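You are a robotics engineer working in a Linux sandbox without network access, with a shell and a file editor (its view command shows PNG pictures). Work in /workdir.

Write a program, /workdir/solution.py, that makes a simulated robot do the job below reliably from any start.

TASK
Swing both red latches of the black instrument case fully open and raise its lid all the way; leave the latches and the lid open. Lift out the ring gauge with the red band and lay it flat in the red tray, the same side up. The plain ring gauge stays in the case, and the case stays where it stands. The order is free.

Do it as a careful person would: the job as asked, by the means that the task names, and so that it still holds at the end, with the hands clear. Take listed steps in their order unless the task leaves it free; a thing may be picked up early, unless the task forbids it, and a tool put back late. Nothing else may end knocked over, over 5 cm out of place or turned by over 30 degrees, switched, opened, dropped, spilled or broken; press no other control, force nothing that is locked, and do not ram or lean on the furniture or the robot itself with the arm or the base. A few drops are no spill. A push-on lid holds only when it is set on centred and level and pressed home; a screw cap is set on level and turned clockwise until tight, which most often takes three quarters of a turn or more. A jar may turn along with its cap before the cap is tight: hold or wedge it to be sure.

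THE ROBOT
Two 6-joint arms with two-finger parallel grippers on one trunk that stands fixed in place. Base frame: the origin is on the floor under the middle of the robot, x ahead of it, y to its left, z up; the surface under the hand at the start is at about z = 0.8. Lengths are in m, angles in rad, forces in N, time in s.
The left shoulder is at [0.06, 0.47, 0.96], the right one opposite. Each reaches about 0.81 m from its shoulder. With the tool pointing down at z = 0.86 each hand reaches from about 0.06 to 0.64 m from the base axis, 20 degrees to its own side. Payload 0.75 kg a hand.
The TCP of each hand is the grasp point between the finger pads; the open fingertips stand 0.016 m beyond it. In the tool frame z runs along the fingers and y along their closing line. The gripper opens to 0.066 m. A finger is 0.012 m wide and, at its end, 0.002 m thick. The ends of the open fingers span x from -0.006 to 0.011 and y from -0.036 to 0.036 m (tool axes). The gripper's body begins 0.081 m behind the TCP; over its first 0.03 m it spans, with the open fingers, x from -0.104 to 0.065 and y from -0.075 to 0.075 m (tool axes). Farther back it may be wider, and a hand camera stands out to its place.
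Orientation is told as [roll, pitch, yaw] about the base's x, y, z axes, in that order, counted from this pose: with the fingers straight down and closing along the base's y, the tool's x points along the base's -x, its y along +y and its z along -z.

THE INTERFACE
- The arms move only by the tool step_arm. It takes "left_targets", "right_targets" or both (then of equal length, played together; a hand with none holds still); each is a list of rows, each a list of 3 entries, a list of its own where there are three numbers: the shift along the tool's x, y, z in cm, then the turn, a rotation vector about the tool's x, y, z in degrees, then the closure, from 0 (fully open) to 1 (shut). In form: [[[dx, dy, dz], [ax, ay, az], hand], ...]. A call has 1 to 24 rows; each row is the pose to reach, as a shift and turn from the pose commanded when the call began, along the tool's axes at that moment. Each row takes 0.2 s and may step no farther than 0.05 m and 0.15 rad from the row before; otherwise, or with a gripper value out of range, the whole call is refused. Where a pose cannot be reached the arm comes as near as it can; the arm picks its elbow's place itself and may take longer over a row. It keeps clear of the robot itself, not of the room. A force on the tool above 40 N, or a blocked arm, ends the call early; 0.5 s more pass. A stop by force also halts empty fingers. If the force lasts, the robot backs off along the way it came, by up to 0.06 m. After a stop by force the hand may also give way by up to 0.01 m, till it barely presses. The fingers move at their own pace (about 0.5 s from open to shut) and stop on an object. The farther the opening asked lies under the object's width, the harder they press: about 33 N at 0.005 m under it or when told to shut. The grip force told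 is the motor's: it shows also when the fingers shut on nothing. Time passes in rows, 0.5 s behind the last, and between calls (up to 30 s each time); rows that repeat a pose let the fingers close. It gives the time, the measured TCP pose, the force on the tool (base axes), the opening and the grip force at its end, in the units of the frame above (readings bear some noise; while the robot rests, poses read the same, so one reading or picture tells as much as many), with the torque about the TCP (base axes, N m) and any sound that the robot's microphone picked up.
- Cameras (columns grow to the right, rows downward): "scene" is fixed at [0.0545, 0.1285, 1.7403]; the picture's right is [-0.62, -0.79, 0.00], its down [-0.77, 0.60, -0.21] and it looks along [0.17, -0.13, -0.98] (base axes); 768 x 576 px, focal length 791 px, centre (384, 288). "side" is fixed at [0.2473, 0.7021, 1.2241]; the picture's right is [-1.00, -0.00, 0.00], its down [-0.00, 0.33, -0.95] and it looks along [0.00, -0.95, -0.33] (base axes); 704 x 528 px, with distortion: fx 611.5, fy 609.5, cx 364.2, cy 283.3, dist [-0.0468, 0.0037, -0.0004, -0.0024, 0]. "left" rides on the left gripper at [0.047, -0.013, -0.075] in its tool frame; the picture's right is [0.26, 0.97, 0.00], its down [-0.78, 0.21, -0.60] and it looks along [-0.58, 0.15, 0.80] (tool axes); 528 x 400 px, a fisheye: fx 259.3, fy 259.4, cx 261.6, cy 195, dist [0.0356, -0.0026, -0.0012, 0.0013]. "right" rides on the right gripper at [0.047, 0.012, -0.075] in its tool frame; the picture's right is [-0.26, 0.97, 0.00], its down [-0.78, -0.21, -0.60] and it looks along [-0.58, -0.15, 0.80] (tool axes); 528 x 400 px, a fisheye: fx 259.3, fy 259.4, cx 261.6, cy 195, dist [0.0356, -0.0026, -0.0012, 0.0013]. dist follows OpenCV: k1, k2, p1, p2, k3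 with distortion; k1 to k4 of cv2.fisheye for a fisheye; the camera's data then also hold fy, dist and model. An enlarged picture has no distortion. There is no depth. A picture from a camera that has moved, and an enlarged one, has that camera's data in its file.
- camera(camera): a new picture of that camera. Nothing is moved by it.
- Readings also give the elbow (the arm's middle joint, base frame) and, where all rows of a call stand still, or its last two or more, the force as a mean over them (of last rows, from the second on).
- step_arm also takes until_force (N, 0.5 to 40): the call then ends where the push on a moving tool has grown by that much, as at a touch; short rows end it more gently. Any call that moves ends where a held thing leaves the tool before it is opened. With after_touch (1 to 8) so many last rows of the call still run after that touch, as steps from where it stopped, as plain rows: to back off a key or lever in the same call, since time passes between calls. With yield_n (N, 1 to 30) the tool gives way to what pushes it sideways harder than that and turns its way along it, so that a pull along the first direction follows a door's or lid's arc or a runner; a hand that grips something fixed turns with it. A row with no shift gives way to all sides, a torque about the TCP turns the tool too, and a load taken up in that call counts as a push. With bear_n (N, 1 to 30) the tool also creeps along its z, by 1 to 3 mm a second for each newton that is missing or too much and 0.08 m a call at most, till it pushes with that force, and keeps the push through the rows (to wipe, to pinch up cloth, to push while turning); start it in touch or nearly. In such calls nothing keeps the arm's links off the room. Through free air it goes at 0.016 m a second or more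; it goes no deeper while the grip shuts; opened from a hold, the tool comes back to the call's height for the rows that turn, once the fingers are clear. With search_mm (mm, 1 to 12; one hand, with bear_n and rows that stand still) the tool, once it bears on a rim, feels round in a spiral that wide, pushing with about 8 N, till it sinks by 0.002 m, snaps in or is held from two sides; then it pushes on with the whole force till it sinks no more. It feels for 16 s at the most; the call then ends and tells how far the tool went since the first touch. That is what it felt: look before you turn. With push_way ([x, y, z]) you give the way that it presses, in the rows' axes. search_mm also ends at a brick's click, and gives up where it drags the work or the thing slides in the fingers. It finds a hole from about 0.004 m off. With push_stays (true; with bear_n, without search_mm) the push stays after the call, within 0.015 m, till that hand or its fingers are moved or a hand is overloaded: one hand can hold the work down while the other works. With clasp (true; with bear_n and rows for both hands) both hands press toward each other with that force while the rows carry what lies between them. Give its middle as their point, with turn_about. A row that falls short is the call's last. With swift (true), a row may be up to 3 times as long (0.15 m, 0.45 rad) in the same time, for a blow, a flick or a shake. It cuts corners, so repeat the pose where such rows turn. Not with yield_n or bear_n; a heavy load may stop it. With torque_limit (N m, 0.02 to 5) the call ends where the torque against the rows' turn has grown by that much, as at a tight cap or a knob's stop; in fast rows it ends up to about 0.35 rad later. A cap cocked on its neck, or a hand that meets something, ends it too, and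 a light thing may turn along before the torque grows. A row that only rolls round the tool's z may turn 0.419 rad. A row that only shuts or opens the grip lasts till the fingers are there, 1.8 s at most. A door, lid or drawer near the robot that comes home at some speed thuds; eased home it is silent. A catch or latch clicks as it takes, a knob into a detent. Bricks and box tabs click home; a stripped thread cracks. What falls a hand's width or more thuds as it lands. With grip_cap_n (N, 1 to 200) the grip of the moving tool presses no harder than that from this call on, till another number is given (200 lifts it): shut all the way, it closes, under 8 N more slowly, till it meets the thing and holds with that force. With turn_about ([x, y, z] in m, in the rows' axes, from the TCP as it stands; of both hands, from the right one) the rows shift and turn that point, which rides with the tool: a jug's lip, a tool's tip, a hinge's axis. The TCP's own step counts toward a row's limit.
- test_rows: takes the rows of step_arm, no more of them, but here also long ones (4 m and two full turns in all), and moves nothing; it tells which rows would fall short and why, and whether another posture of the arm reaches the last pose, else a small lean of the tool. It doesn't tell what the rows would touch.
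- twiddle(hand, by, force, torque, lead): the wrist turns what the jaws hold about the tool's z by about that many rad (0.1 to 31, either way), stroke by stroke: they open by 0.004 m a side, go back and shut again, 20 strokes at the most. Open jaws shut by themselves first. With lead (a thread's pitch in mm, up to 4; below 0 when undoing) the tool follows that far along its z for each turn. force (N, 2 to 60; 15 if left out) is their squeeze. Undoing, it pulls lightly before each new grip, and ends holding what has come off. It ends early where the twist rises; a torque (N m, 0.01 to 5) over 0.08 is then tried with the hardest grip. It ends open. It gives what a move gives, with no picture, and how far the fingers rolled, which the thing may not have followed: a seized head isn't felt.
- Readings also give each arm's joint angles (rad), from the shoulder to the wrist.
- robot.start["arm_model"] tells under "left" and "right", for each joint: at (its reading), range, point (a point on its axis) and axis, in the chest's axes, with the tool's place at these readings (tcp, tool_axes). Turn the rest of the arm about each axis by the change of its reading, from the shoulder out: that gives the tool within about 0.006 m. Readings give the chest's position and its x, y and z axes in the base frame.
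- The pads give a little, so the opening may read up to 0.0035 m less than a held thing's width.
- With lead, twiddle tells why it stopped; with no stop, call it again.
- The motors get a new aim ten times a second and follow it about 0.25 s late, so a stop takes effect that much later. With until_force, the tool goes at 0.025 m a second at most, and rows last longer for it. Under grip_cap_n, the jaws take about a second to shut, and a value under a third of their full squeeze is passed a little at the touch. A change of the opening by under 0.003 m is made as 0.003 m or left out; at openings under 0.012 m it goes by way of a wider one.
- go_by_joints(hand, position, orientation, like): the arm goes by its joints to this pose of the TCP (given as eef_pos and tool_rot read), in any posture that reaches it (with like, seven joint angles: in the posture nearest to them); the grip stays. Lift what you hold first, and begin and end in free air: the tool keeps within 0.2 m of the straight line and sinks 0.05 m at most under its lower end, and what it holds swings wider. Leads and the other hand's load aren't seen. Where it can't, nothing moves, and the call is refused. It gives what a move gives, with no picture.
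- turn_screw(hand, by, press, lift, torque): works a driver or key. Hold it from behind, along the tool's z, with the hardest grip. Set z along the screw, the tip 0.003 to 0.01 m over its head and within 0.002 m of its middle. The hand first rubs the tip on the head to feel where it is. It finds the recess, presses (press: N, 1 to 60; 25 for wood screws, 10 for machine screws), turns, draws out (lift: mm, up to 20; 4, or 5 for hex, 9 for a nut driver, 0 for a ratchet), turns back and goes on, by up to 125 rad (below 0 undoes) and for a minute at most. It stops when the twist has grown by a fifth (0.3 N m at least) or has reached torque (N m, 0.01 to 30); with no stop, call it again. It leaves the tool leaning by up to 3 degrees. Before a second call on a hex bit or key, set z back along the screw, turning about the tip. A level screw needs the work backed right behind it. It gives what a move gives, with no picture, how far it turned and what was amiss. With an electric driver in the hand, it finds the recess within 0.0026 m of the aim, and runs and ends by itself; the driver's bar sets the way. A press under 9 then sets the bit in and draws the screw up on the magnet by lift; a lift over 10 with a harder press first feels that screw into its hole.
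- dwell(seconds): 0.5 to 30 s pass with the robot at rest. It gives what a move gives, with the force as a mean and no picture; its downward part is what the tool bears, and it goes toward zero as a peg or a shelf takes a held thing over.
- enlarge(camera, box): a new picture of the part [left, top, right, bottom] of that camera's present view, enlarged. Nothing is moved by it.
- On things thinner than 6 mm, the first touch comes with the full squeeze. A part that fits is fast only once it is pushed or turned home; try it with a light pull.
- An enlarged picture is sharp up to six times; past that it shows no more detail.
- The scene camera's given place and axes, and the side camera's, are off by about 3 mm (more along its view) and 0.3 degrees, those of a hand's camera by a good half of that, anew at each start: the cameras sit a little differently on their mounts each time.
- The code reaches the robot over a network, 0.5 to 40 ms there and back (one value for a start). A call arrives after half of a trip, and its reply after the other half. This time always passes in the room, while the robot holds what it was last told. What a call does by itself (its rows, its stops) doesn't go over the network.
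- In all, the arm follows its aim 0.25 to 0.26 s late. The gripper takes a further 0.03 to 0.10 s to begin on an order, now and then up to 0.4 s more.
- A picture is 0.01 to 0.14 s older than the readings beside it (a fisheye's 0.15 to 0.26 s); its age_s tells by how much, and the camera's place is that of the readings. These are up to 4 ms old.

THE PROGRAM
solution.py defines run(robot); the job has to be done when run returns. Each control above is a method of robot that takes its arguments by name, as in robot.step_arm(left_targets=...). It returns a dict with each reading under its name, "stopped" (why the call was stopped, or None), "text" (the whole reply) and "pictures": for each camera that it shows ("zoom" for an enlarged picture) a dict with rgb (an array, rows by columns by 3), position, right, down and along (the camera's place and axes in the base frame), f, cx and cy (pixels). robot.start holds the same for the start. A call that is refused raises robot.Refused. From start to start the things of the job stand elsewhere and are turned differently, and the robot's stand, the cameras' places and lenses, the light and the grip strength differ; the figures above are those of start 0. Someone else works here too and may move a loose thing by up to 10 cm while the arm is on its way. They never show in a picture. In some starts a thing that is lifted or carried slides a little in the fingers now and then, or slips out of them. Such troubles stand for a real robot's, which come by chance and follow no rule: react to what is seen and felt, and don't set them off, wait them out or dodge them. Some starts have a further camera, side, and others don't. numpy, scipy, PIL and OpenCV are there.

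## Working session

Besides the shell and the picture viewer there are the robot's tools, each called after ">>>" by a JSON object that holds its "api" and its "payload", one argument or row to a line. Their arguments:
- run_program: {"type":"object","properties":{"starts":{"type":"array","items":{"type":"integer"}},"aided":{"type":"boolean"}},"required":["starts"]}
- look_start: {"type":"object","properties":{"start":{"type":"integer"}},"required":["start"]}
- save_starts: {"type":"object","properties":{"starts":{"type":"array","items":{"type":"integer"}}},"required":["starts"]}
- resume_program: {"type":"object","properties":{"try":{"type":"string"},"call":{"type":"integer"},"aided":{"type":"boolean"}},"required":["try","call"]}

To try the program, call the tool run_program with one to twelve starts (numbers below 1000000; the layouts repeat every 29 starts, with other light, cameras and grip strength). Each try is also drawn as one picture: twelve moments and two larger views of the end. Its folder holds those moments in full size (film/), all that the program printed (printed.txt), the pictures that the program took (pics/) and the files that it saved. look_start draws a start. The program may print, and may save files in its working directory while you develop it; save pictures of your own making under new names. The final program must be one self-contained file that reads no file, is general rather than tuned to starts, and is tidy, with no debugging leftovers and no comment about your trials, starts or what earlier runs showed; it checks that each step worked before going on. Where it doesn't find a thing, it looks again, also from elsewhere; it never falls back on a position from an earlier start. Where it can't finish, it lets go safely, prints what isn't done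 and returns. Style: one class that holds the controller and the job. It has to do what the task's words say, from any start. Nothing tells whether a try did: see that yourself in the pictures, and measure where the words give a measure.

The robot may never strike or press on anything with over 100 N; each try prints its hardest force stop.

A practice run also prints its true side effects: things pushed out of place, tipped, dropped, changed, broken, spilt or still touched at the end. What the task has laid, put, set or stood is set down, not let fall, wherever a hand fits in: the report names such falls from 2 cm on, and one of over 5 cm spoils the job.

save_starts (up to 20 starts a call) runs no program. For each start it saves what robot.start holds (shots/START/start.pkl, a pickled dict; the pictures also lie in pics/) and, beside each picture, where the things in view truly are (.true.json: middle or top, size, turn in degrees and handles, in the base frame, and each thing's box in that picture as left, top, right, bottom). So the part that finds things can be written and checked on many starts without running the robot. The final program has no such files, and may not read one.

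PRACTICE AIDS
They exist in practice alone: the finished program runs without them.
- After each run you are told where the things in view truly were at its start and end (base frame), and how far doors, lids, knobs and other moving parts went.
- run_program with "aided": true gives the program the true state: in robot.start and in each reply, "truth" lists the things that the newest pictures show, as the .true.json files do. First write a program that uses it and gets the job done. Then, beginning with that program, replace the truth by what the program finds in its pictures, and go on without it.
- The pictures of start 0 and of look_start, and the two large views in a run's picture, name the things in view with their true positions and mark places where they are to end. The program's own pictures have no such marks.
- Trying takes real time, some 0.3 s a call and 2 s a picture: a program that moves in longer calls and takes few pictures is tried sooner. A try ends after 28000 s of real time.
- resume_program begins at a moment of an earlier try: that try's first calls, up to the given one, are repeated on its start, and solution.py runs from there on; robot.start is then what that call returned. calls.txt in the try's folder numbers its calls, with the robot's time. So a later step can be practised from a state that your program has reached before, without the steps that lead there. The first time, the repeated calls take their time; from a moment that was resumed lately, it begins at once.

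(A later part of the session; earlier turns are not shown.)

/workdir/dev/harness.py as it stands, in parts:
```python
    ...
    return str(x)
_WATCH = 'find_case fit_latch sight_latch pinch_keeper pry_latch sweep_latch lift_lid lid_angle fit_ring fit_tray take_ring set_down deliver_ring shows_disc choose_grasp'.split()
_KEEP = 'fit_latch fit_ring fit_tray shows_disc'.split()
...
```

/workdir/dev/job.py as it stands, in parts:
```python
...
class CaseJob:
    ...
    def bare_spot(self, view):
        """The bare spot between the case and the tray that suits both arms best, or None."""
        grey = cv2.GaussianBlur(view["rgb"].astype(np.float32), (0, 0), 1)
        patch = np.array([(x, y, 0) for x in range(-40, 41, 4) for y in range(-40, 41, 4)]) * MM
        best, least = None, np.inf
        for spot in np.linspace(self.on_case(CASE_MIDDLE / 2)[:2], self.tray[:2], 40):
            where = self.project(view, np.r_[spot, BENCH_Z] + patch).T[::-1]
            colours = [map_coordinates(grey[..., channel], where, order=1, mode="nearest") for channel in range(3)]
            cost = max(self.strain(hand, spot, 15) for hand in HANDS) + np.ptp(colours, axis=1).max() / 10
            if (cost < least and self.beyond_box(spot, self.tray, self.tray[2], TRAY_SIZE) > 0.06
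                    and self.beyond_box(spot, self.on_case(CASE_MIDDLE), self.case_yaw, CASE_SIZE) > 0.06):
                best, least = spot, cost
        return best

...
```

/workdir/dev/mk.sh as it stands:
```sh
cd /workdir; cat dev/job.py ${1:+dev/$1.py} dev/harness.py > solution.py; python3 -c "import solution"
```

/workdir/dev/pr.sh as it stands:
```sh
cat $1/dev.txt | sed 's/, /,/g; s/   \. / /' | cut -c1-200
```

```bash
cd /workdir && sed -i 's/TRAY_SIZE) > 0.06$/TRAY_SIZE) > 0.05/; s/CASE_SIZE) > 0.06):/CASE_SIZE) > 0.05):/' dev/job.py && grep -n "> 0.05" dev/job.py && sed -i "s/set_down deliver_ring shows_disc choose_grasp/set_down follow_tray deliver_ring shows_disc choose_grasp/" dev/harness.py && sh dev/mk.sh
```

```text
813:                    and min(np.linalg.norm(middle - self.pivot(side)) for side in HANDS) > 0.055):
913:            if (cost < least and self.beyond_box(spot, self.tray, self.tray[2], TRAY_SIZE) > 0.05
914:                    and self.beyond_box(spot, self.on_case(CASE_MIDDLE), self.case_yaw, CASE_SIZE) > 0.05):
```

>>> {"api": "run_program", "payload": {
  "starts": [4,14,20,1,2,5,6,7,9,10,12,13],
  "aided": true
}}

```text
start 4: the program ran to its end; ended at 228 s after 162 calls; force stops 0; side effects: none; picture: runs/023_start4/film.png
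truly, at the start (base frame, m): left case latch middle [0.341, 0.261, 0.836], turned to 0.0 degrees (shut 0.0, open 80.0); right case latch middle [0.341, 0.077, 0.836], turned to 0.0 degrees (shut 0.0, open 80.0); instrument case lid middle [0.44, 0.169, 0.85], turned to -0.0 degrees (shut 0.0, open 100.0); scrap tray middle [0.423, -0.182, 0.812], turned 168.0 degrees; instrument case middle [0.433, 0.169, 0.818], turned -90.0 degrees; plain impact blank middle [0.4, 0.405, 0.809], turned -86.0 degrees; plain impact blank middle [0.44, 0.405, 0.809], turned -87.0 degrees; plain impact blank middle [0.48, 0.405, 0.809], turned -88.0 degrees; steel specimen tray middle [0.44, 0.45, 0.808], turned -90.0 degrees; notching machine clamp lever middle [0.69, 0.285, 1.023], turned to 0.0 degrees (shut 0.0, open 70.0); test order middle [0.46, -0.5, 0.8], its own corners [[0.348, -0.437, 0.801], [0.363, -0.585, 0.8], [0.572, -0.563, 0.8], [0.557, -0.415, 0.8]], 100% lying open; notched impact bar middle [0.4, 0.495, 0.809], turned -89.0 degrees; notched impact bar middle [0.44, 0.495, 0.809], turned -92.0 degrees; notching clamp jaw middle [0.699, 0.23, 0.978], slid to 0.0 (shut 0.0, open 0.013); projector focus dial middle [0.535, -0.28, 0.86], turned to -0.0 degrees (shut 0.0, open 200.0); notching ram middle [0.743, 0.23, 1.163], slid to 0.0 (shut 0.0, open 0.12)
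truly, at the end (base frame, m): left case latch middle [0.336, 0.261, 0.817], turned to 80.0 degrees (shut 0.0, open 80.0); right case latch middle [0.333, 0.077, 0.817], turned to 80.0 degrees (shut 0.0, open 80.0); instrument case lid middle [0.566, 0.165, 0.923], turned to 100.0 degrees (shut 0.0, open 100.0); red-banded ring gauge middle [0.423, -0.188, 0.813], turned -117.0 degrees; scrap tray middle [0.423, -0.185, 0.812], turned 169.0 degrees; plain impact blank middle [0.4, 0.405, 0.809], turned -86.0 degrees; notched impact bar middle [0.4, 0.495, 0.809], turned -89.0 degrees; plain impact blank middle [0.44, 0.405, 0.809], turned -87.0 degrees; steel specimen tray middle [0.44, 0.45, 0.808], turned -90.0 degrees; notched impact bar middle [0.44, 0.495, 0.809], turned -92.0 degrees; test order middle [0.46, -0.5, 0.8], its own corners [[0.348, -0.437, 0.801], [0.363, -0.585, 0.8], [0.572, -0.563, 0.8], [0.557, -0.415, 0.8]], 100% lying open; plain impact blank middle [0.48, 0.405, 0.809], turned -88.0 degrees; projector focus dial middle [0.535, -0.28, 0.86], turned to -0.0 degrees (shut 0.0, open 200.0); thread ring gauge middle [0.447, 0.217, 0.814], turned -89.0 degrees
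truly, parts that move: left case latch turns from 0 (shut) to 80 (open) degrees: 0 at the start, 0 to 80 on the way, 80 at the end; right case latch turns from 0 (shut) to 80 (open) degrees: 0 at the start, 0 to 80 on the way, 80 at the end; instrument case lid turns from 0 (shut) to 100 (open) degrees: -0 at the start, -0 to 100 on the way, 100 at the end; notching machine clamp lever turns from 0 (shut) to 70 (open) degrees: 0 at the start, 0 to 0 on the way, 0 at the end; notching clamp jaw slides from 0 (shut) to 13 (open) mm: 0 at the start, 0 to 0 on the way, 0 at the end; projector focus dial turns from 0 (shut) to 200 (open) degrees: -0 at the start, -0 to -0 on the way, -0 at the end; notching ram slides from 0 (shut) to 120 (open) mm: 0 at the start, 0 to 0 on the way, 0 at the end; projector stage wheel turns from -360 (shut) to 360 (open) degrees: 0 at the start, 0 to 0 on the way, 0 at the end
The job is done.

start 14: the program ran to its end; ended at 241 s after 161 calls; force stops 0; side effects: none; picture: runs/023_start14/film.png
truly, at the start (base frame, m): left case latch middle [0.391, 0.302, 0.836], turned to 0.0 degrees (shut 0.0, open 80.0); right case latch middle [0.391, 0.118, 0.836], turned to 0.0 degrees (shut 0.0, open 80.0); instrument case lid middle [0.49, 0.21, 0.85], turned to -0.0 degrees (shut 0.0, open 100.0); red-banded ring gauge middle [0.49, 0.16, 0.814], turned -88.0 degrees; scrap tray middle [0.499, -0.161, 0.812], turned -94.0 degrees; instrument case middle [0.483, 0.21, 0.818], turned -90.0 degrees; test order middle [0.51, -0.45, 0.8], its own corners [[0.398, -0.387, 0.801], [0.413, -0.535, 0.8], [0.622, -0.513, 0.8], [0.607, -0.365, 0.8]], 100% lying open; plain impact blank middle [0.45, 0.455, 0.809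], turned -86.0 degrees; plain impact blank middle [0.49, 0.455, 0.809], turned -87.0 degrees
truly, at the end (base frame, m): left case latch middle [0.386, 0.309, 0.817], turned to 80.0 degrees (shut 0.0, open 80.0); right case latch middle [0.379, 0.125, 0.817], turned to 80.0 degrees (shut 0.0, open 80.0); instrument case lid middle [0.614, 0.209, 0.923], turned to 100.0 degrees (shut 0.0, open 100.0); red-banded ring gauge middle [0.501, -0.163, 0.813], turned -116.0 degrees; scrap tray middle [0.499, -0.161, 0.812], turned -94.0 degrees; plain impact blank middle [0.45, 0.455, 0.809], turned -86.0 degrees; notched impact bar middle [0.45, 0.545, 0.809], turned -89.0 degrees; plain impact blank middle [0.49, 0.455, 0.809], turned -87.0 degrees; test order middle [0.51, -0.45, 0.8], its own corners [[0.398, -0.387, 0.801], [0.413, -0.535, 0.8], [0.622, -0.513, 0.8], [0.607, -0.365, 0.8]], 100% lying open; steel specimen tray middle [0.49, 0.5, 0.808], turned -90.0 degrees; notched impact bar middle [0.49, 0.545, 0.809], turned -92.0 degrees; plain impact blank middle [0.53, 0.455, 0.809], turned -88.0 degrees; thread ring gauge middle [0.496, 0.263, 0.814], turned -90.0 degrees
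truly, parts that move: left case latch turns from 0 (shut) to 80 (open) degrees: 0 at the start, 0 to 80 on the way, 80 at the end; right case latch turns from 0 (shut) to 80 (open) degrees: 0 at the start, 0 to 80 on the way, 80 at the end; instrument case lid turns from 0 (shut) to 100 (open) degrees: -0 at the start, -0 to 100 on the way, 100 at the end; projector lamp switch turns from 0 (shut) to 70 (open) degrees: -0 at the start, -0 to -0 on the way, -0 at the end; projector focus dial turns from 0 (shut) to 200 (open) degrees: -0 at the start, -0 to -0 on the way, -0 at the end; middle window bench drawer slides from 0 (shut) to 380 (open) mm: 0 at the start, 0 to 0 on the way, 0 at the end; notching machine wheel turns from 0 (shut) to 720 (open) degrees: 0 at the start, 0 to 0 on the way, 0 at the end; cooling bath power switch turns from 0 (shut) to 70 (open) degrees: -0 at the start, -0 to -0 on the way, -0 at the end
The job is done.

start 20: the program ran to its end; ended at 183 s after 130 calls; force stops 0; side effects: none; picture: runs/023_start20/film.png
truly, at the start (base frame, m): left case latch middle [0.341, 0.042, 0.836], turned to 0.0 degrees (shut 0.0, open 80.0); right case latch middle [0.341, -0.142, 0.836], turned to 0.0 degrees (shut 0.0, open 80.0); instrument case lid middle [0.44, -0.05, 0.85], turned to -0.0 degrees (shut 0.0, open 100.0); scrap tray middle [0.365, -0.261, 0.812], turned -92.0 degrees; projector lamp switch middle [0.535, -0.2, 0.86], turned to -0.0 degrees (shut 0.0, open 70.0); instrument case middle [0.433, -0.05, 0.818], turned -90.0 degrees; projector focus dial middle [0.535, -0.28, 0.86], turned to -0.0 degrees (shut 0.0, open 200.0)
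truly, at the end (base frame, m): left case latch middle [0.329, 0.058, 0.817], turned to 80.0 degrees (shut 0.0, open 80.0); right case latch middle [0.309, -0.125, 0.817], turned to 80.0 degrees (shut 0.0, open 80.0); instrument case lid middle [0.549, -0.059, 0.923], turned to 99.9 degrees (shut 0.0, open 100.0); red-banded ring gauge middle [0.364, -0.266, 0.813], turned -106.0 degrees; scrap tray middle [0.36, -0.264, 0.812], turned -96.0 degrees; plain impact blank middle [0.4, 0.405, 0.809], turned -86.0 degrees; notched impact bar middle [0.4, 0.495, 0.809], turned -89.0 degrees; plain impact blank middle [0.44, 0.405, 0.809], turned -87.0 degrees; steel specimen tray middle [0.44, 0.45, 0.808], turned -90.0 degrees; notched impact bar middle [0.44, 0.495, 0.809], turned -92.0 degrees; plain impact blank middle [0.48, 0.405, 0.809], turned -88.0 degrees; test order middle [0.46, -0.5, 0.8], its own corners [[0.348, -0.437, 0.801], [0.363, -0.585, 0.8], [0.572, -0.563, 0.8], [0.557, -0.415, 0.8]], 100% lying open; notched impact bar middle [0.48, 0.495, 0.809], turned -94.0 degrees; projector focus dial middle [0.535, -0.28, 0.86], turned to -0.0 degrees (shut 0.0, open 200.0); cooling bath power switch middle [0.555, 0.56, 0.865], turned to -0.0 degrees (shut 0.0, open 70.0)
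truly, parts that move: left case latch turns from 0 (shut) to 80 (open) degrees: 0 at the start, 0 to 80 on the way, 80 at the end; right case latch turns from 0 (shut) to 80 (open) degrees: 0 at the start, 0 to 80 on the way, 80 at the end; instrument case lid turns from 0 (shut) to 100 (open) degrees: -0 at the start, -0 to 100 on the way, 99.9 at the end; projector lamp switch turns from 0 (shut) to 70 (open) degrees: -0 at the start, -0 to -0 on the way, -0 at the end; projector focus dial turns from 0 (shut) to 200 (open) degrees: -0 at the start, -0 to -0 on the way, -0 at the end; cooling bath power switch turns from 0 (shut) to 70 (open) degrees: -0 at the start, -0 to -0 on the way, -0 at the end; middle window bench drawer slides from 0 (shut) to 380 (open) mm: 0 at the start, 0 to 0 on the way, 0 at the end; notching machine clamp lever turns from 0 (shut) to 70 (open) degrees: 0 at the start, 0 to 0 on the way, 0 at the end
The job is done.

start 1: the program ran to its end; ended at 232 s after 163 calls; force stops 0; side effects: none; picture: runs/023_start1/film.png
truly, at the start (base frame, m): left case latch middle [0.391, 0.209, 0.836], turned to 0.0 degrees (shut 0.0, open 80.0); right case latch middle [0.391, 0.025, 0.836], turned to 0.0 degrees (shut 0.0, open 80.0); instrument case lid middle [0.49, 0.117, 0.85], turned to -0.0 degrees (shut 0.0, open 100.0); scrap tray middle [0.412, -0.207, 0.812], turned 92.0 degrees; thread ring gauge middle [0.49, 0.167, 0.814], turned -88.0 degrees; instrument case middle [0.483, 0.117, 0.818], turned -90.0 degrees; plain impact blank middle [0.45, 0.405, 0.809], turned -86.0 degrees; projector lamp switch middle [0.585, -0.2, 0.86], turned to -0.0 degrees (shut 0.0, open 70.0); plain impact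 blank middle [0.49, 0.405, 0.809], turned -87.0 degrees; plain impact blank middle [0.53, 0.405, 0.809], turned -88.0 degrees
truly, at the end (base frame, m): left case latch middle [0.387, 0.222, 0.817], turned to 80.0 degrees (shut 0.0, open 80.0); right case latch middle [0.381, 0.038, 0.817], turned to 80.0 degrees (shut 0.0, open 80.0); instrument case lid middle [0.616, 0.122, 0.923], turned to 100.0 degrees (shut 0.0, open 100.0); red-banded ring gauge middle [0.409, -0.211, 0.813], turned -119.0 degrees; scrap tray middle [0.41, -0.209, 0.812], turned 93.0 degrees; plain impact blank middle [0.45, 0.405, 0.809], turned -86.0 degrees; notched impact bar middle [0.45, 0.495, 0.809], turned -89.0 degrees; plain impact blank middle [0.49, 0.405, 0.809], turned -87.0 degrees; steel specimen tray middle [0.49, 0.45, 0.808], turned -90.0 degrees; notched impact bar middle [0.49, 0.495, 0.809], turned -92.0 degrees; plain impact blank middle [0.53, 0.405, 0.809], turned -88.0 degrees; notched impact bar middle [0.53, 0.495, 0.809], turned -94.0 degrees; test order middle [0.51, -0.5, 0.8], its own corners [[0.398, -0.437, 0.801], [0.413, -0.585, 0.8], [0.622, -0.563, 0.8], [0.607, -0.415, 0.8]], 100% lying open
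truly, parts that move: left case latch turns from 0 (shut) to 80 (open) degrees: 0 at the start, 0 to 80 on the way, 80 at the end; right case latch turns from 0 (shut) to 80 (open) degrees: 0 at the start, 0 to 80 on the way, 80 at the end; instrument case lid turns from 0 (shut) to 100 (open) degrees: -0 at the start, -0 to 100 on the way, 100 at the end; projector lamp switch turns from 0 (shut) to 70 (open) degrees: -0 at the start, -0 to -0 on the way, -0 at the end; projector focus dial turns from 0 (shut) to 200 (open) degrees: -0 at the start, -0 to -0 on the way, -0 at the end; middle window bench drawer slides from 0 (shut) to 380 (open) mm: 0 at the start, 0 to 0 on the way, 0 at the end; notching machine wheel turns from 0 (shut) to 720 (open) degrees: 0 at the start, 0 to 0 on the way, 0 at the end; right window bench top drawer slides from 0 (shut) to 380 (open) mm: 0 at the start, 0 to 0 on the way, 0 at the end
The job is done.

start 2: the program ran to its end; ended at 201 s after 137 calls; force stops 0; side effects: none; picture: runs/023_start2/film.png
truly, at the start (base frame, m): left case latch middle [0.341, 0.207, 0.836], turned to 0.0 degrees (shut 0.0, open 80.0); right case latch middle [0.341, 0.023, 0.836], turned to 0.0 degrees (shut 0.0, open 80.0); instrument case lid middle [0.44, 0.115, 0.85], turned to -0.0 degrees (shut 0.0, open 100.0); scrap tray middle [0.447, -0.165, 0.812], turned -34.0 degrees; instrument case middle [0.433, 0.115, 0.818], turned -90.0 degrees; test order middle [0.46, -0.45, 0.8], its own corners [[0.348, -0.387, 0.801], [0.363, -0.535, 0.8], [0.572, -0.513, 0.8], [0.557, -0.365, 0.8]], 100% lying open; plain impact blank middle [0.4, 0.455, 0.809], turned -86.0 degrees; notching machine clamp lever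 middle [0.69, 0.335, 1.023], turned to 0.0 degrees (shut 0.0, open 70.0); plain impact blank middle [0.44, 0.455, 0.809], turned -87.0 degrees; projector stage wheel middle [0.64, -0.469, 0.871], turned to 0.0 degrees (shut -360.0, open 360.0); projector focus dial middle [0.535, -0.23, 0.86], turned to -0.0 degrees (shut 0.0, open 200.0)
truly, at the end (base frame, m): left case latch middle [0.332, 0.204, 0.817], turned to 80.0 degrees (shut 0.0, open 80.0); right case latch middle [0.335, 0.02, 0.817], turned to 80.0 degrees (shut 0.0, open 80.0); instrument case lid middle [0.565, 0.116, 0.923], turned to 100.0 degrees (shut 0.0, open 100.0); red-banded ring gauge middle [0.451, -0.165, 0.813], turned -103.0 degrees; scrap tray middle [0.446, -0.168, 0.812], turned -35.0 degrees; plain impact blank middle [0.4, 0.455, 0.809], turned -86.0 degrees; plain impact blank middle [0.44, 0.455, 0.809], turned -87.0 degrees; steel specimen tray middle [0.44, 0.5, 0.808], turned -90.0 degrees; test order middle [0.46, -0.45, 0.8], its own corners [[0.348, -0.387, 0.801], [0.363, -0.535, 0.8], [0.572, -0.513, 0.8], [0.557, -0.365, 0.8]], 100% lying open; plain impact blank middle [0.48, 0.455, 0.809], turned -88.0 degrees; projector focus dial middle [0.535, -0.23, 0.86], turned to -0.0 degrees (shut 0.0, open 200.0)
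truly, parts that move: left case latch turns from 0 (shut) to 80 (open) degrees: 0 at the start, 0 to 80 on the way, 80 at the end; right case latch turns from 0 (shut) to 80 (open) degrees: 0 at the start, 0 to 80 on the way, 80 at the end; instrument case lid turns from 0 (shut) to 100 (open) degrees: -0 at the start, -0 to 100 on the way, 100 at the end; notching machine clamp lever turns from 0 (shut) to 70 (open) degrees: 0 at the start, 0 to 0 on the way, 0 at the end; projector stage wheel turns from -360 (shut) to 360 (open) degrees: 0 at the start, 0 to 0 on the way, 0 at the end; projector focus dial turns from 0 (shut) to 200 (open) degrees: -0 at the start, -0 to -0 on the way, -0 at the end; projector lamp switch turns from 0 (shut) to 70 (open) degrees: -0 at the start, -0 to -0 on the way, -0 at the end; projector stage slides from -10 (shut) to 10 (open) mm: 0 at the start, 0 to 0 on the way, 0 at the end
The job is done.

start 5: the program ran to its end; ended at 695 s after 477 calls; force stops 0; side effects: none; picture: runs/023_start5/film.png
truly, at the start (base frame, m): left case latch middle [0.304, 0.062, 0.836], turned to 0.0 degrees (shut 0.0, open 80.0); right case latch middle [0.304, -0.122, 0.836], turned to 0.0 degrees (shut 0.0, open 80.0); instrument case lid middle [0.403, -0.03, 0.85], turned to -0.0 degrees (shut 0.0, open 100.0); scrap tray middle [0.439, -0.357, 0.812], turned -179.0 degrees; instrument case middle [0.396, -0.03, 0.818], turned -90.0 degrees; projector lamp switch middle [0.535, -0.25, 0.86], turned to -0.0 degrees (shut 0.0, open 70.0); projector focus dial middle [0.535, -0.33, 0.86], turned to -0.0 degrees (shut 0.0, open 200.0); plain impact blank middle [0.4, 0.355, 0.809], turned -86.0 degrees
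truly, at the end (base frame, m): left case latch middle [0.298, 0.071, 0.817], turned to 80.0 degrees (shut 0.0, open 80.0); right case latch middle [0.295, -0.113, 0.817], turned to 80.0 degrees (shut 0.0, open 80.0); instrument case lid middle [0.528, -0.026, 0.923], turned to 99.9 degrees (shut 0.0, open 100.0); red-banded ring gauge middle [0.414, -0.056, 0.814], turned -86.0 degrees; scrap tray middle [0.439, -0.357, 0.812], turned -179.0 degrees; plain impact blank middle [0.4, 0.355, 0.809], turned -86.0 degrees; steel specimen tray middle [0.44, 0.4, 0.808], turned -90.0 degrees; projector focus dial middle [0.535, -0.33, 0.86], turned to -0.0 degrees (shut 0.0, open 200.0); test order middle [0.46, -0.55, 0.8], its own corners [[0.348, -0.487, 0.801], [0.363, -0.635, 0.8], [0.572, -0.613, 0.8], [0.557, -0.465, 0.8]], 100% lying open; projector lamp switch middle [0.535, -0.25, 0.86], turned to -0.0 degrees (shut 0.0, open 70.0)
truly, parts that move: left case latch turns from 0 (shut) to 80 (open) degrees: 0 at the start, 0 to 80 on the way, 80 at the end; right case latch turns from 0 (shut) to 80 (open) degrees: 0 at the start, 0 to 80 on the way, 80 at the end; instrument case lid turns from 0 (shut) to 100 (open) degrees: -0 at the start, -0 to 99.9 on the way, 99.9 at the end; projector lamp switch turns from 0 (shut) to 70 (open) degrees: -0 at the start, -0 to -0 on the way, -0 at the end; projector focus dial turns from 0 (shut) to 200 (open) degrees: -0 at the start, -0 to -0 on the way, -0 at the end; middle window bench drawer slides from 0 (shut) to 380 (open) mm: 0 at the start, 0 to 0 on the way, 0 at the end; notching machine clamp lever turns from 0 (shut) to 70 (open) degrees: 0 at the start, 0 to 0 on the way, 0 at the end; notching clamp jaw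 slides from 0 (shut) to 13 (open) mm: 0 at the start, 0 to 0 on the way, 0 at the end
solution.py:837: RuntimeWarning: invalid value encountered in scalar divide
  self.last = (round(inside @ red / inside.sum(), 2), round(most / np.prod(TRAY_SIZE), 2))
Stopped: the ring gauge could not be laid in the tray
Not done: the ring gauge

start 6: the program ran to its end; ended at 207 s after 144 calls; force stops 0; side effects: none; picture: runs/023_start6/film.png
truly, at the start (base frame, m): left case latch middle [0.296, 0.112, 0.836], turned to 0.0 degrees (shut 0.0, open 80.0); right case latch middle [0.296, -0.072, 0.836], turned to 0.0 degrees (shut 0.0, open 80.0); instrument case lid middle [0.395, 0.02, 0.85], turned to -0.0 degrees (shut 0.0, open 100.0); scrap tray middle [0.421, -0.313, 0.812], turned 56.0 degrees; thread ring gauge middle [0.395, 0.07, 0.814], turned -88.0 degrees; instrument case middle [0.388, 0.02, 0.818], turned -90.0 degrees; projector lamp switch middle [0.535, -0.2, 0.86], turned to -0.0 degrees (shut 0.0, open 70.0); projector focus dial middle [0.535, -0.28, 0.86], turned to -0.0 degrees (shut 0.0, open 200.0)
truly, at the end (base frame, m): left case latch middle [0.288, 0.105, 0.817], turned to 80.0 degrees (shut 0.0, open 80.0); right case latch middle [0.293, -0.079, 0.817], turned to 80.0 degrees (shut 0.0, open 80.0); instrument case lid middle [0.522, 0.018, 0.923], turned to 100.0 degrees (shut 0.0, open 100.0); red-banded ring gauge middle [0.422, -0.313, 0.813], turned -112.0 degrees; scrap tray middle [0.421, -0.313, 0.812], turned 56.0 degrees; plain impact blank middle [0.4, 0.405, 0.809], turned -86.0 degrees; notched impact bar middle [0.4, 0.495, 0.809], turned -89.0 degrees; plain impact blank middle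 [0.44, 0.405, 0.809], turned -87.0 degrees; steel specimen tray middle [0.44, 0.45, 0.808], turned -90.0 degrees; notched impact bar middle [0.44, 0.495, 0.809], turned -92.0 degrees; test order middle [0.46, -0.5, 0.8], its own corners [[0.348, -0.437, 0.801], [0.363, -0.585, 0.8], [0.572, -0.563, 0.8], [0.557, -0.415, 0.8]], 100% lying open; plain impact blank middle [0.48, 0.405, 0.809], turned -88.0 degrees; notched impact bar middle [0.48, 0.495, 0.809], turned -94.0 degrees; projector focus dial middle [0.535, -0.28, 0.86], turned to -0.0 degrees (shut 0.0, open 200.0); cooling bath power switch middle [0.555, 0.56, 0.865], turned to -0.0 degrees (shut 0.0, open 70.0)
truly, parts that move: left case latch turns from 0 (shut) to 80 (open) degrees: 0 at the start, 0 to 80 on the way, 80 at the end; right case latch turns from 0 (shut) to 80 (open) degrees: 0 at the start, 0 to 80 on the way, 80 at the end; instrument case lid turns from 0 (shut) to 100 (open) degrees: -0 at the start, -0 to 100 on the way, 100 at the end; projector lamp switch turns from 0 (shut) to 70 (open) degrees: -0 at the start, -0 to -0 on the way, -0 at the end; projector focus dial turns from 0 (shut) to 200 (open) degrees: -0 at the start, -0 to -0 on the way, -0 at the end; cooling bath power switch turns from 0 (shut) to 70 (open) degrees: -0 at the start, -0 to -0 on the way, -0 at the end; right window bench top drawer slides from 0 (shut) to 380 (open) mm: 0 at the start, 0 to 0 on the way, 0 at the end; middle window bench drawer slides from 0 (shut) to 380 (open) mm: 0 at the start, 0 to 0 on the way, 0 at the end
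The job is done.

start 7: the program ran to its end; ended at 197 s after 138 calls; force stops 0; side effects: none; picture: runs/023_start7/film.png
truly, at the start (base frame, m): left case latch middle [0.341, 0.079, 0.836], turned to 0.0 degrees (shut 0.0, open 80.0); right case latch middle [0.341, -0.105, 0.836], turned to 0.0 degrees (shut 0.0, open 80.0); instrument case lid middle [0.44, -0.013, 0.85], turned to -0.0 degrees (shut 0.0, open 100.0); red-banded ring gauge middle [0.44, -0.063, 0.814], turned -88.0 degrees; scrap tray middle [0.389, -0.281, 0.812], turned -11.0 degrees; instrument case middle [0.433, -0.013, 0.818], turned -90.0 degrees; projector lamp switch middle [0.535, -0.2, 0.86], turned to -0.0 degrees (shut 0.0, open 70.0); projector focus dial middle [0.535, -0.28, 0.86], turned to -0.0 degrees (shut 0.0, open 200.0)
truly, at the end (base frame, m): left case latch middle [0.332, 0.071, 0.817], turned to 80.0 degrees (shut 0.0, open 80.0); right case latch middle [0.337, -0.113, 0.817], turned to 80.0 degrees (shut 0.0, open 80.0); instrument case lid middle [0.566, -0.015, 0.923], turned to 100.0 degrees (shut 0.0, open 100.0); red-banded ring gauge middle [0.385, -0.28, 0.813], turned -104.0 degrees; scrap tray middle [0.389, -0.282, 0.812], turned -12.0 degrees; plain impact blank middle [0.4, 0.405, 0.809], turned -86.0 degrees; notched impact bar middle [0.4, 0.495, 0.809], turned -89.0 degrees; plain impact blank middle [0.44, 0.405, 0.809], turned -87.0 degrees; steel specimen tray middle [0.44, 0.45, 0.808], turned -90.0 degrees; notched impact bar middle [0.44, 0.495, 0.809], turned -92.0 degrees; plain impact blank middle [0.48, 0.405, 0.809], turned -88.0 degrees; notched impact bar middle [0.48, 0.495, 0.809], turned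 -94.0 degrees; test order middle [0.46, -0.5, 0.8], its own corners [[0.348, -0.437, 0.801], [0.363, -0.585, 0.8], [0.572, -0.563, 0.8], [0.557, -0.415, 0.8]], 100% lying open; projector focus dial middle [0.535, -0.28, 0.86], turned to -0.0 degrees (shut 0.0, open 200.0); cooling bath power switch middle [0.555, 0.56, 0.865], turned to -0.0 degrees (shut 0.0, open 70.0)
truly, parts that move: left case latch turns from 0 (shut) to 80 (open) degrees: 0 at the start, 0 to 80 on the way, 80 at the end; right case latch turns from 0 (shut) to 80 (open) degrees: 0 at the start, 0 to 80 on the way, 80 at the end; instrument case lid turns from 0 (shut) to 100 (open) degrees: -0 at the start, -0 to 100 on the way, 100 at the end; projector lamp switch turns from 0 (shut) to 70 (open) degrees: -0 at the start, -0 to -0 on the way, -0 at the end; projector focus dial turns from 0 (shut) to 200 (open) degrees: -0 at the start, -0 to -0 on the way, -0 at the end; cooling bath power switch turns from 0 (shut) to 70 (open) degrees: -0 at the start, -0 to -0 on the way, -0 at the end; middle window bench drawer slides from 0 (shut) to 380 (open) mm: 0 at the start, 0 to 0 on the way, 0 at the end; notching clamp jaw slides from 0 (shut) to 13 (open) mm: 0 at the start, 0 to 0 on the way, 0 at the end
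The job is done.

start 9: the program ran to its end; ended at 218 s after 152 calls; force stops 0; side effects: none; picture: runs/023_start9/film.png
truly, at the start (base frame, m): left case latch middle [0.341, 0.104, 0.836], turned to 0.0 degrees (shut 0.0, open 80.0); right case latch middle [0.341, -0.08, 0.836], turned to 0.0 degrees (shut 0.0, open 80.0); instrument case lid middle [0.44, 0.012, 0.85], turned to -0.0 degrees (shut 0.0, open 100.0); red-banded ring gauge middle [0.44, -0.038, 0.814], turned -88.0 degrees; scrap tray middle [0.504, -0.205, 0.812], turned -19.0 degrees; plain impact blank middle [0.4, 0.205, 0.809], turned -86.0 degrees; instrument case middle [0.433, 0.012, 0.818], turned -90.0 degrees; plain impact blank middle [0.44, 0.205, 0.809], turned -87.0 degrees; notched impact bar middle [0.4, 0.295, 0.809], turned -89.0 degrees; steel specimen tray middle [0.44, 0.25, 0.808], turned -90.0 degrees; plain impact blank middle [0.48, 0.205, 0.809], turned -88.0 degrees; notched impact bar middle [0.44, 0.295, 0.809], turned -92.0 degrees; notched impact bar middle [0.48, 0.295, 0.809], turned -94.0 degrees; notching machine clamp lever middle [0.69, 0.085, 1.023], turned to 0.0 degrees (shut 0.0, open 70.0)
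truly, at the end (base frame, m): left case latch middle [0.34, 0.105, 0.817], turned to 80.0 degrees (shut 0.0, open 80.0); right case latch middle [0.336, -0.079, 0.817], turned to 80.0 degrees (shut 0.0, open 80.0); instrument case lid middle [0.57, 0.008, 0.923], turned to 100.0 degrees (shut 0.0, open 100.0); red-banded ring gauge middle [0.503, -0.206, 0.813], turned -122.0 degrees; scrap tray middle [0.502, -0.208, 0.812], turned -20.0 degrees; notched impact bar middle [0.4, 0.295, 0.809], turned -89.0 degrees; notched impact bar middle [0.44, 0.295, 0.809], turned -92.0 degrees; specimen tongs middle [0.445, 0.544, 0.815], turned -90.0 degrees; projector lamp switch middle [0.535, -0.4, 0.86], turned to -0.0 degrees (shut 0.0, open 70.0); plain impact blank middle [0.4, 0.205, 0.809], turned -86.0 degrees; projector focus dial middle [0.535, -0.48, 0.86], turned to -0.0 degrees (shut 0.0, open 200.0); steel specimen tray middle [0.44, 0.25, 0.808], turned -90.0 degrees; notched impact bar middle [0.48, 0.295, 0.809], turned -94.0 degrees; cooling bath temperature dial middle [0.555, 0.45, 0.865], turned to -0.0 degrees (shut 0.0, open 120.0); cooling bath power switch middle [0.555, 0.36, 0.865], turned to -0.0 degrees (shut 0.0, open 70.0); plain impact blank middle [0.44, 0.205, 0.809], turned -87.0 degrees
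truly, parts that move: left case latch turns from 0 (shut) to 80 (open) degrees: 0 at the start, 0 to 80 on the way, 80 at the end; right case latch turns from 0 (shut) to 80 (open) degrees: 0 at the start, 0 to 80 on the way, 80 at the end; instrument case lid turns from 0 (shut) to 100 (open) degrees: -0 at the start, -0 to 100 on the way, 100 at the end; notching machine clamp lever turns from 0 (shut) to 70 (open) degrees: 0 at the start, 0 to 0 on the way, 0 at the end; cooling bath temperature dial turns from 0 (shut) to 120 (open) degrees: -0 at the start, -0 to -0 on the way, -0 at the end; cooling bath power switch turns from 0 (shut) to 70 (open) degrees: -0 at the start, -0 to -0 on the way, -0 at the end; projector lamp switch turns from 0 (shut) to 70 (open) degrees: -0 at the start, -0 to -0 on the way, -0 at the end; projector focus dial turns from 0 (shut) to 200 (open) degrees: -0 at the start, -0 to -0 on the way, -0 at the end
The job is done.

start 10: the program ran to its end; ended at 258 s after 176 calls; force stops 1, the hardest at 44 N; side effects: extenso case was pushed out of place; picture: runs/023_start10/film.png
truly, at the start (base frame, m): left case latch middle [0.362, 0.162, 0.836], turned to 0.0 degrees (shut 0.0, open 80.0); right case latch middle [0.362, -0.022, 0.836], turned to 0.0 degrees (shut 0.0, open 80.0); instrument case lid middle [0.461, 0.07, 0.85], turned to -0.0 degrees (shut 0.0, open 100.0); scrap tray middle [0.357, -0.268, 0.812], turned -16.0 degrees; projector lamp switch middle [0.485, -0.15, 0.86], turned to -0.0 degrees (shut 0.0, open 70.0); projector focus dial middle [0.485, -0.23, 0.86], turned to -0.0 degrees (shut 0.0, open 200.0); instrument case middle [0.454, 0.07, 0.818], turned -90.0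 degrees; notching machine clamp lever middle [0.64, 0.335, 1.023], turned to 0.0 degrees (shut 0.0, open 70.0); notching machine wheel middle [0.66, 0.154, 0.923], turned to 0.0 degrees (shut 0.0, open 720.0)
truly, at the end (base frame, m): left case latch middle [0.348, 0.075, 0.817], turned to 80.0 degrees (shut 0.0, open 80.0); right case latch middle [0.411, -0.097, 0.817], turned to 80.0 degrees (shut 0.0, open 80.0); instrument case lid middle [0.597, 0.069, 0.923], turned to 100.0 degrees (shut 0.0, open 100.0); red-banded ring gauge middle [0.357, -0.265, 0.813], turned -64.0 degrees; scrap tray middle [0.357, -0.268, 0.812], turned -16.0 degrees; plain impact blank middle [0.35, 0.455, 0.809], turned -86.0 degrees; plain impact blank middle [0.39, 0.455, 0.809], turned -87.0 degrees; notched impact bar middle [0.35, 0.545, 0.809], turned -89.0 degrees; steel specimen tray middle [0.39, 0.5, 0.808], turned -90.0 degrees; test order middle [0.41, -0.45, 0.8], its own corners [[0.298, -0.387, 0.801], [0.313, -0.535, 0.8], [0.522, -0.513, 0.8], [0.507, -0.365, 0.8]], 100% lying open; notched impact bar middle [0.39, 0.545, 0.809], turned -92.0 degrees; plain impact blank middle [0.43, 0.455, 0.809], turned -88.0 degrees; notched impact bar middle [0.43, 0.545, 0.809], turned -94.0 degrees; projector focus dial middle [0.485, -0.23, 0.86], turned to -0.0 degrees (shut 0.0, open 200.0); notching machine clamp lever middle [0.64, 0.335, 1.023], turned to 0.0 degrees (shut 0.0, open 70.0); projector stage wheel middle [0.59, -0.469, 0.871], turned to 0.0 degrees (shut -360.0, open 360.0)
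truly, parts that move: left case latch turns from 0 (shut) to 80 (open) degrees: 0 at the start, 0 to 80 on the way, 80 at the end; right case latch turns from 0 (shut) to 80 (open) degrees: 0 at the start, 0 to 80 on the way, 80 at the end; instrument case lid turns from 0 (shut) to 100 (open) degrees: -0 at the start, -0 to 100 on the way, 100 at the end; projector lamp switch turns from 0 (shut) to 70 (open) degrees: -0 at the start, -0 to -0 on the way, -0 at the end; projector focus dial turns from 0 (shut) to 200 (open) degrees: -0 at the start, -0 to -0 on the way, -0 at the end; notching machine clamp lever turns from 0 (shut) to 70 (open) degrees: 0 at the start, 0 to 0 on the way, 0 at the end; notching machine wheel turns from 0 (shut) to 720 (open) degrees: 0 at the start, 0 to 0 on the way, 0 at the end; projector stage wheel turns from -360 (shut) to 360 (open) degrees: 0 at the start, 0 to 0 on the way, 0 at the end
The job is done.

start 12: the program ran to its end; ended at 206 s after 141 calls; force stops 0; side effects: none; picture: runs/023_start12/film.png
truly, at the start (base frame, m): left case latch middle [0.391, 0.121, 0.836], turned to 0.0 degrees (shut 0.0, open 80.0); right case latch middle [0.391, -0.063, 0.836], turned to 0.0 degrees (shut 0.0, open 80.0); instrument case lid middle [0.49, 0.029, 0.85], turned to -0.0 degrees (shut 0.0, open 100.0); scrap tray middle [0.441, -0.203, 0.812], turned 46.0 degrees; instrument case middle [0.483, 0.029, 0.818], turned -90.0 degrees; projector lamp switch middle [0.585, -0.15, 0.86], turned to -0.0 degrees (shut 0.0, open 70.0); projector focus dial middle [0.585, -0.23, 0.86], turned to -0.0 degrees (shut 0.0, open 200.0)
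truly, at the end (base frame, m): left case latch middle [0.387, 0.119, 0.817], turned to 80.0 degrees (shut 0.0, open 80.0); right case latch middle [0.387, -0.065, 0.817], turned to 80.0 degrees (shut 0.0, open 80.0); instrument case lid middle [0.619, 0.028, 0.923], turned to 100.0 degrees (shut 0.0, open 100.0); red-banded ring gauge middle [0.435, -0.204, 0.813], turned -114.0 degrees; scrap tray middle [0.44, -0.203, 0.812], turned 46.0 degrees; plain impact blank middle [0.45, 0.455, 0.809], turned -86.0 degrees; steel specimen tray middle [0.49, 0.5, 0.808], turned -90.0 degrees; test order middle [0.51, -0.45, 0.8], its own corners [[0.398, -0.387, 0.801], [0.413, -0.535, 0.8], [0.622, -0.513, 0.8], [0.607, -0.365, 0.8]], 100% lying open
truly, parts that move: left case latch turns from 0 (shut) to 80 (open) degrees: 0 at the start, 0 to 80 on the way, 80 at the end; right case latch turns from 0 (shut) to 80 (open) degrees: 0 at the start, 0 to 80 on the way, 80 at the end; instrument case lid turns from 0 (shut) to 100 (open) degrees: -0 at the start, -0 to 100 on the way, 100 at the end; projector lamp switch turns from 0 (shut) to 70 (open) degrees: -0 at the start, -0 to -0 on the way, -0 at the end; projector focus dial turns from 0 (shut) to 200 (open) degrees: -0 at the start, -0 to -0 on the way, -0 at the end; right window bench top drawer slides from 0 (shut) to 380 (open) mm: 0 at the start, 0 to 0 on the way, 0 at the end; projector stage slides from -10 (shut) to 10 (open) mm: 0 at the start, 0 to 0 on the way, 0 at the end; middle window bench drawer slides from 0 (shut) to 380 (open) mm: 0 at the start, 0 to 0 on the way, 0 at the end
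The job is done.

start 13: the program ran to its end; ended at 205 s after 140 calls; force stops 0; side effects: none; picture: runs/023_start13/film.png
truly, at the start (base frame, m): left case latch middle [0.341, 0.209, 0.836], turned to 0.0 degrees (shut 0.0, open 80.0); right case latch middle [0.341, 0.025, 0.836], turned to 0.0 degrees (shut 0.0, open 80.0); instrument case lid middle [0.44, 0.117, 0.85], turned to -0.0 degrees (shut 0.0, open 100.0); scrap tray middle [0.382, -0.185, 0.812], turned 114.0 degrees; instrument case middle [0.433, 0.117, 0.818], turned -90.0 degrees; plain impact blank middle [0.4, 0.355, 0.809], turned -86.0 degrees; plain impact blank middle [0.44, 0.355, 0.809], turned -87.0 degrees; plain impact blank middle [0.48, 0.355, 0.809], turned -88.0 degrees; steel specimen tray middle [0.44, 0.4, 0.808], turned -90.0 degrees; test order middle [0.46, -0.55, 0.8], its own corners [[0.348, -0.487, 0.801], [0.363, -0.635, 0.8], [0.572, -0.613, 0.8], [0.557, -0.465, 0.8]], 100% lying open; notched impact bar middle [0.4, 0.445, 0.809], turned -89.0 degrees; projector focus dial middle [0.535, -0.33, 0.86], turned to -0.0 degrees (shut 0.0, open 200.0); notching machine clamp lever middle [0.69, 0.235, 1.023], turned to 0.0 degrees (shut 0.0, open 70.0); notched impact bar middle [0.44, 0.445, 0.809], turned -92.0 degrees; notched impact bar middle [0.48, 0.445, 0.809], turned -94.0 degrees; notching clamp jaw middle [0.699, 0.18, 0.978], slid to 0.0 (shut 0.0, open 0.013)
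truly, at the end (base frame, m): left case latch middle [0.334, 0.21, 0.817], turned to 80.0 degrees (shut 0.0, open 80.0); right case latch middle [0.336, 0.026, 0.817], turned to 80.0 degrees (shut 0.0, open 80.0); instrument case lid middle [0.565, 0.12, 0.923], turned to 99.2 degrees (shut 0.0, open 100.0); red-banded ring gauge middle [0.373, -0.187, 0.813], turned -98.0 degrees; scrap tray middle [0.382, -0.186, 0.812], turned 113.0 degrees; notched impact bar middle [0.4, 0.445, 0.809], turned -89.0 degrees; plain impact blank middle [0.4, 0.355, 0.809], turned -86.0 degrees; notched impact bar middle [0.44, 0.445, 0.809], turned -92.0 degrees; plain impact blank middle [0.44, 0.355, 0.809], turned -87.0 degrees; steel specimen tray middle [0.44, 0.4, 0.808], turned -90.0 degrees; test order middle [0.46, -0.55, 0.8], its own corners [[0.348, -0.487, 0.801], [0.363, -0.635, 0.8], [0.572, -0.613, 0.8], [0.557, -0.465, 0.8]], 100% lying open; projector focus dial middle [0.535, -0.33, 0.86], turned to -0.0 degrees (shut 0.0, open 200.0); notched impact bar middle [0.48, 0.445, 0.809], turned -94.0 degrees; plain impact blank middle [0.48, 0.355, 0.809], turned -88.0 degrees; projector lamp switch middle [0.535, -0.25, 0.86], turned to -0.0 degrees (shut 0.0, open 70.0); cooling bath power switch middle [0.555, 0.51, 0.865], turned to -0.0 degrees (shut 0.0, open 70.0)
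truly, parts that move: left case latch turns from 0 (shut) to 80 (open) degrees: 0 at the start, 0 to 80 on the way, 80 at the end; right case latch turns from 0 (shut) to 80 (open) degrees: 0 at the start, 0 to 80 on the way, 80 at the end; instrument case lid turns from 0 (shut) to 100 (open) degrees: -0 at the start, -0 to 99.2 on the way, 99.2 at the end; projector focus dial turns from 0 (shut) to 200 (open) degrees: -0 at the start, -0 to -0 on the way, -0 at the end; notching machine clamp lever turns from 0 (shut) to 70 (open) degrees: 0 at the start, 0 to 0 on the way, 0 at the end; notching clamp jaw slides from 0 (shut) to 13 (open) mm: 0 at the start, 0 to 0 on the way, 0 at the end; cooling bath power switch turns from 0 (shut) to 70 (open) degrees: -0 at the start, -0 to -0 on the way, -0 at the end; projector lamp switch turns from 0 (shut) to 70 (open) degrees: -0 at the start, -0 to -0 on the way, -0 at the end
The job is done.
```

```bash
cd /workdir && sh dev/pr.sh runs/023_start10 | sed -n '/pinch_keeper/,/fit_tray/p' | grep -v fit_latch | sed 's/ ring\[.*//; s/sight_latch left left/see/' | cut -c1-130 | head -60
```

```text
79 pinch_keeper left -> True  | L80(3,-1,0) R80(3,-1,0) lid-0.0
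80  l 14 [406,158,966] e [2.5,0.2,1.7] w 0.0238 L80(4,-1,0) R80(3,-1,0) lid36.8
81  l 2 [407,158,966] e [1.4,0.0,1.2] w 0.0659 L80(4,-1,0) R80(4,-1,0) lid36.8
82  l 7 [360,159,973] e [-1.2,-0.8,4.2] w 0.0659 L80(4,-1,0) R80(4,-1,0) lid36.8
82 lift_lid left -> True  | L80(4,-1,0) R80(4,-1,0) lid36.8
83  l 14 [342,120,938] e [0.4,1.5,0.9] w 0.0027 L80(4,-1,0) R80(4,-1,0) lid36.8
84  l 2 [342,122,937] e [0.6,-1.0,1.7] w 0.0027 L80(4,-1,0) R80(4,-1,0) lid36.8
85  l 7 [388,121,907] e [0.5,0.2,0.7] w 0.0027 L80(4,-1,0) R80(4,-1,0) lid36.8
86  l 24 [524,122,996] e [2.4,0.2,3.1] w 0.0027 L80(4,-1,0) R80(4,-1,0) lid86.0
87  l 1 [524,122,996] e [2.3,0.3,3.1] w 0.0027 L80(4,-1,0) R80(4,-1,0) lid86.1
88  l 6 [468,123,992] e [-1.1,-0.9,6.8] w 0.0027 L80(4,-1,0) R80(4,-1,0) lid86.1
88 lid_angle -> 86.092  | L80(4,-1,0) R80(4,-1,0) lid86.1
89  l 10 [336,159,894] e [-0.3,-1.0,2.3] w 0.0659 L80(4,-1,0) R80(4,-1,0) lid86.1
90  l 2 [335,158,895] e [1.5,-0.3,1.3] w 0.0659 L80(4,-1,0) R80(4,-1,0) lid86.1
92 see -> True ([367.1,158.5,818.7],[-1.1,-0.3,0.2,3.6,0.8,-0.6],80.447) | L80(4,-1,0) R80(4,-1,0) lid86.1
92 lid_angle -> 85.903  | L80(4,-1,0) R80(4,-1,0) lid86.1
93  l 11 [499,124,996] e [0.2,-1.4,1.4] w 0.0019 L80(4,-1,0) R80(4,-1,0) lid86.1
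94  l 2 [500,122,998] e [-0.6,-0.3,-0.8] w 0.0019 L80(4,-1,0) R80(4,-1,0) lid86.1
95  l 10 [541,117,996] e [4.8,5.0,3.3] w 0.0019 L80(1,-3,0) R80(3,-3,0) lid93.0
96  l 6 [486,123,993] e [0.1,-0.7,5.7] w 0.0019 L80(1,-3,0) R80(3,-3,0) lid93.1
96 lid_angle -> 92.129  | L80(1,-3,0) R80(3,-3,0) lid93.1
97  l 11 [335,158,895] e [1.4,0.7,1.0] w 0.0656 L80(1,-3,0) R80(3,-3,0) lid93.1
98  l 2 [337,158,896] e [-0.6,0.3,-0.5] w 0.0656 L80(1,-3,0) R80(3,-3,0) lid93.1
100 see -> True ([364.3,156.8,819.0],[-1.1,-0.3,0.2,3.6,0.8,-0.6],80.435) | L80(1,-3,0) R80(3,-3,0) lid93.1
100 lid_angle -> 92.950  | L80(1,-3,0) R80(3,-3,0) lid93.1
101  l 12 [516,124,999] e [0.7,-0.9,1.0] w 0.0014 L80(1,-3,0) R80(3,-3,0) lid93.1
102  l 2 [518,123,1000] e [-1.2,-0.4,0.6] w 0.0014 L80(1,-3,0) R80(3,-3,0) lid93.1
103  l 11 [554,107,999] e [11.5,16.7,-2.5] w 0.0011 L80(-13,-19,3) R80(2,-18,3) lid100.0
104  l 5 [507,122,992] e [-1.1,0.8,3.8] w 0.0014 L80(-10,-17,0) R80(2,-16,0) lid99.8
104 lid_angle -> 97.320  | L80(-10,-17,0) R80(2,-16,0) lid99.8
105  l 12 [333,157,897] e [0.5,-0.9,-1.0] w 0.0659 L80(-10,-17,0) R80(2,-16,0) lid99.8
106  l 2 [333,156,897] e [0.7,0.3,-0.9] w 0.0659 L80(-10,-17,0) R80(2,-16,0) lid99.8
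108 see -> True ([365.6,142.7,792.3],[-0.8,-0.6,-0.1,3.1,1.3,0.2],22.301) | L80(-10,-17,0) R80(2,-16,0) lid99.8
108 lid_angle -> 94.527  | L80(-10,-17,0) R80(2,-16,0) lid99.8
109  l 12 [525,123,973] e [-0.4,0.8,0.7] w 0.0027 L80(-10,-17,0) R80(2,-16,0) lid99.8
110  l 2 [525,123,973] e [-0.6,0.4,0.8] w 0.0027 L80(-10,-17,0) R80(2,-16,0) lid99.8
111  l 11 [556,97,970] e [21.4,32.7,-3.1] w 0.0014 L80(-2,-80,0) R80(61,-69,0) lid100.0
112  l 5 [521,124,960] e [-2.5,-1.3,7.2] w 0.0027 L80(-2,-80,0) R80(61,-69,0) lid100.0
112 lid_angle -> 95.752  | L80(-2,-80,0) R80(61,-69,0) lid100.0
113  l 12 [335,140,867] e [0.5,-0.4,2.5] w 0.0656 L80(-2,-80,0) R80(61,-69,0) lid100.0
114  l 2 [335,140,869] e [-0.1,-1.0,0.2] w 0.0656 L80(-2,-80,0) R80(61,-69,0) lid100.0
116 see -> False ([365.6,142.7,792.3],[-0.8,-0.6,-0.1,3.1,1.3,0.2],22.301) | L80(-2,-80,0) R80(61,-69,0) lid100.0
117  l 8 [295,140,970] e [0.1,-0.6,0.0] w 0.0656 L80(-2,-80,0) R80(61,-69,0) lid100.0
118  l 13 [217,421,1104] e [2.7,-1.5,-3.9] w 0.0656 L80(-2,-80,0) R80(61,-69,0) lid100.0
119 find_case -> None ([392.6,-12.7,819.0],23.084) | L80(-2,-80,0) R80(61,-69,0) lid100.0
120  l 21 [331,60,896] e [-2.2,-0.5,0.1] w 0.0656 L80(-2,-80,0) R80(61,-69,0) lid100.0
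121  l 2 [328,60,895] e [0.4,0.3,1.5] w 0.0656 L80(-2,-80,0) R80(61,-69,0) lid100.0
123 see -> True ([362.1,76.9,823.0],[-0.9,-0.4,-0.2,3.2,1.2,0.2],80.984) | L80(-2,-80,0) R80(61,-69,0) lid100.0
123 lid_angle -> 98.178  | L80(-2,-80,0) R80(61,-69,0) lid100.0
124  l 13 [531,106,1005] e [-0.5,-1.0,0.6] w 0.0016 L80(-2,-80,0) R80(61,-69,0) lid100.0
125  l 2 [531,106,1006] e [-0.9,-0.5,-0.4] w 0.0016 L80(-2,-80,0) R80(61,-69,0) lid100.0
126  l 11 [561,101,999] e [18.2,24.4,-3.5] w 0.0016 L80(-2,-80,0) R80(61,-69,0) lid100.0
127  l 6 [524,101,987] e [-0.2,1.2,7.8] w 0.0016 L80(-2,-80,0) R80(61,-69,0) lid100.0
127 lid_angle -> 99.052  | L80(-2,-80,0) R80(61,-69,0) lid100.0
128  l 12 [333,65,895] e [1.1,0.4,4.7] w 0.0656 L80(-2,-80,0) R80(61,-69,0) lid100.0
129  l 2 [334,65,900] e [-0.6,0.6,0.6] w 0.0656 L80(-2,-80,0) R80(61,-69,0) lid100.0
131 see -> True ([362.4,76.1,822.3],[-1.0,-0.2,-0.3,3.2,1.2,0.1],80.924) | L80(-2,-80,0) R80(61,-69,0) lid100.0
131 lid_angle -> 99.373  | L80(-2,-80,0) R80(61,-69,0) lid100.0
132  l 7 [294,66,967] e [0.7,-1.0,3.1] w 0.0656 L80(-2,-80,0) R80(61,-69,0) lid100.0
133  l 15 [216,421,1103] e [4.4,-1.5,-3.1] w 0.0656 L80(-2,-80,0) R80(61,-69,0) lid100.0
```

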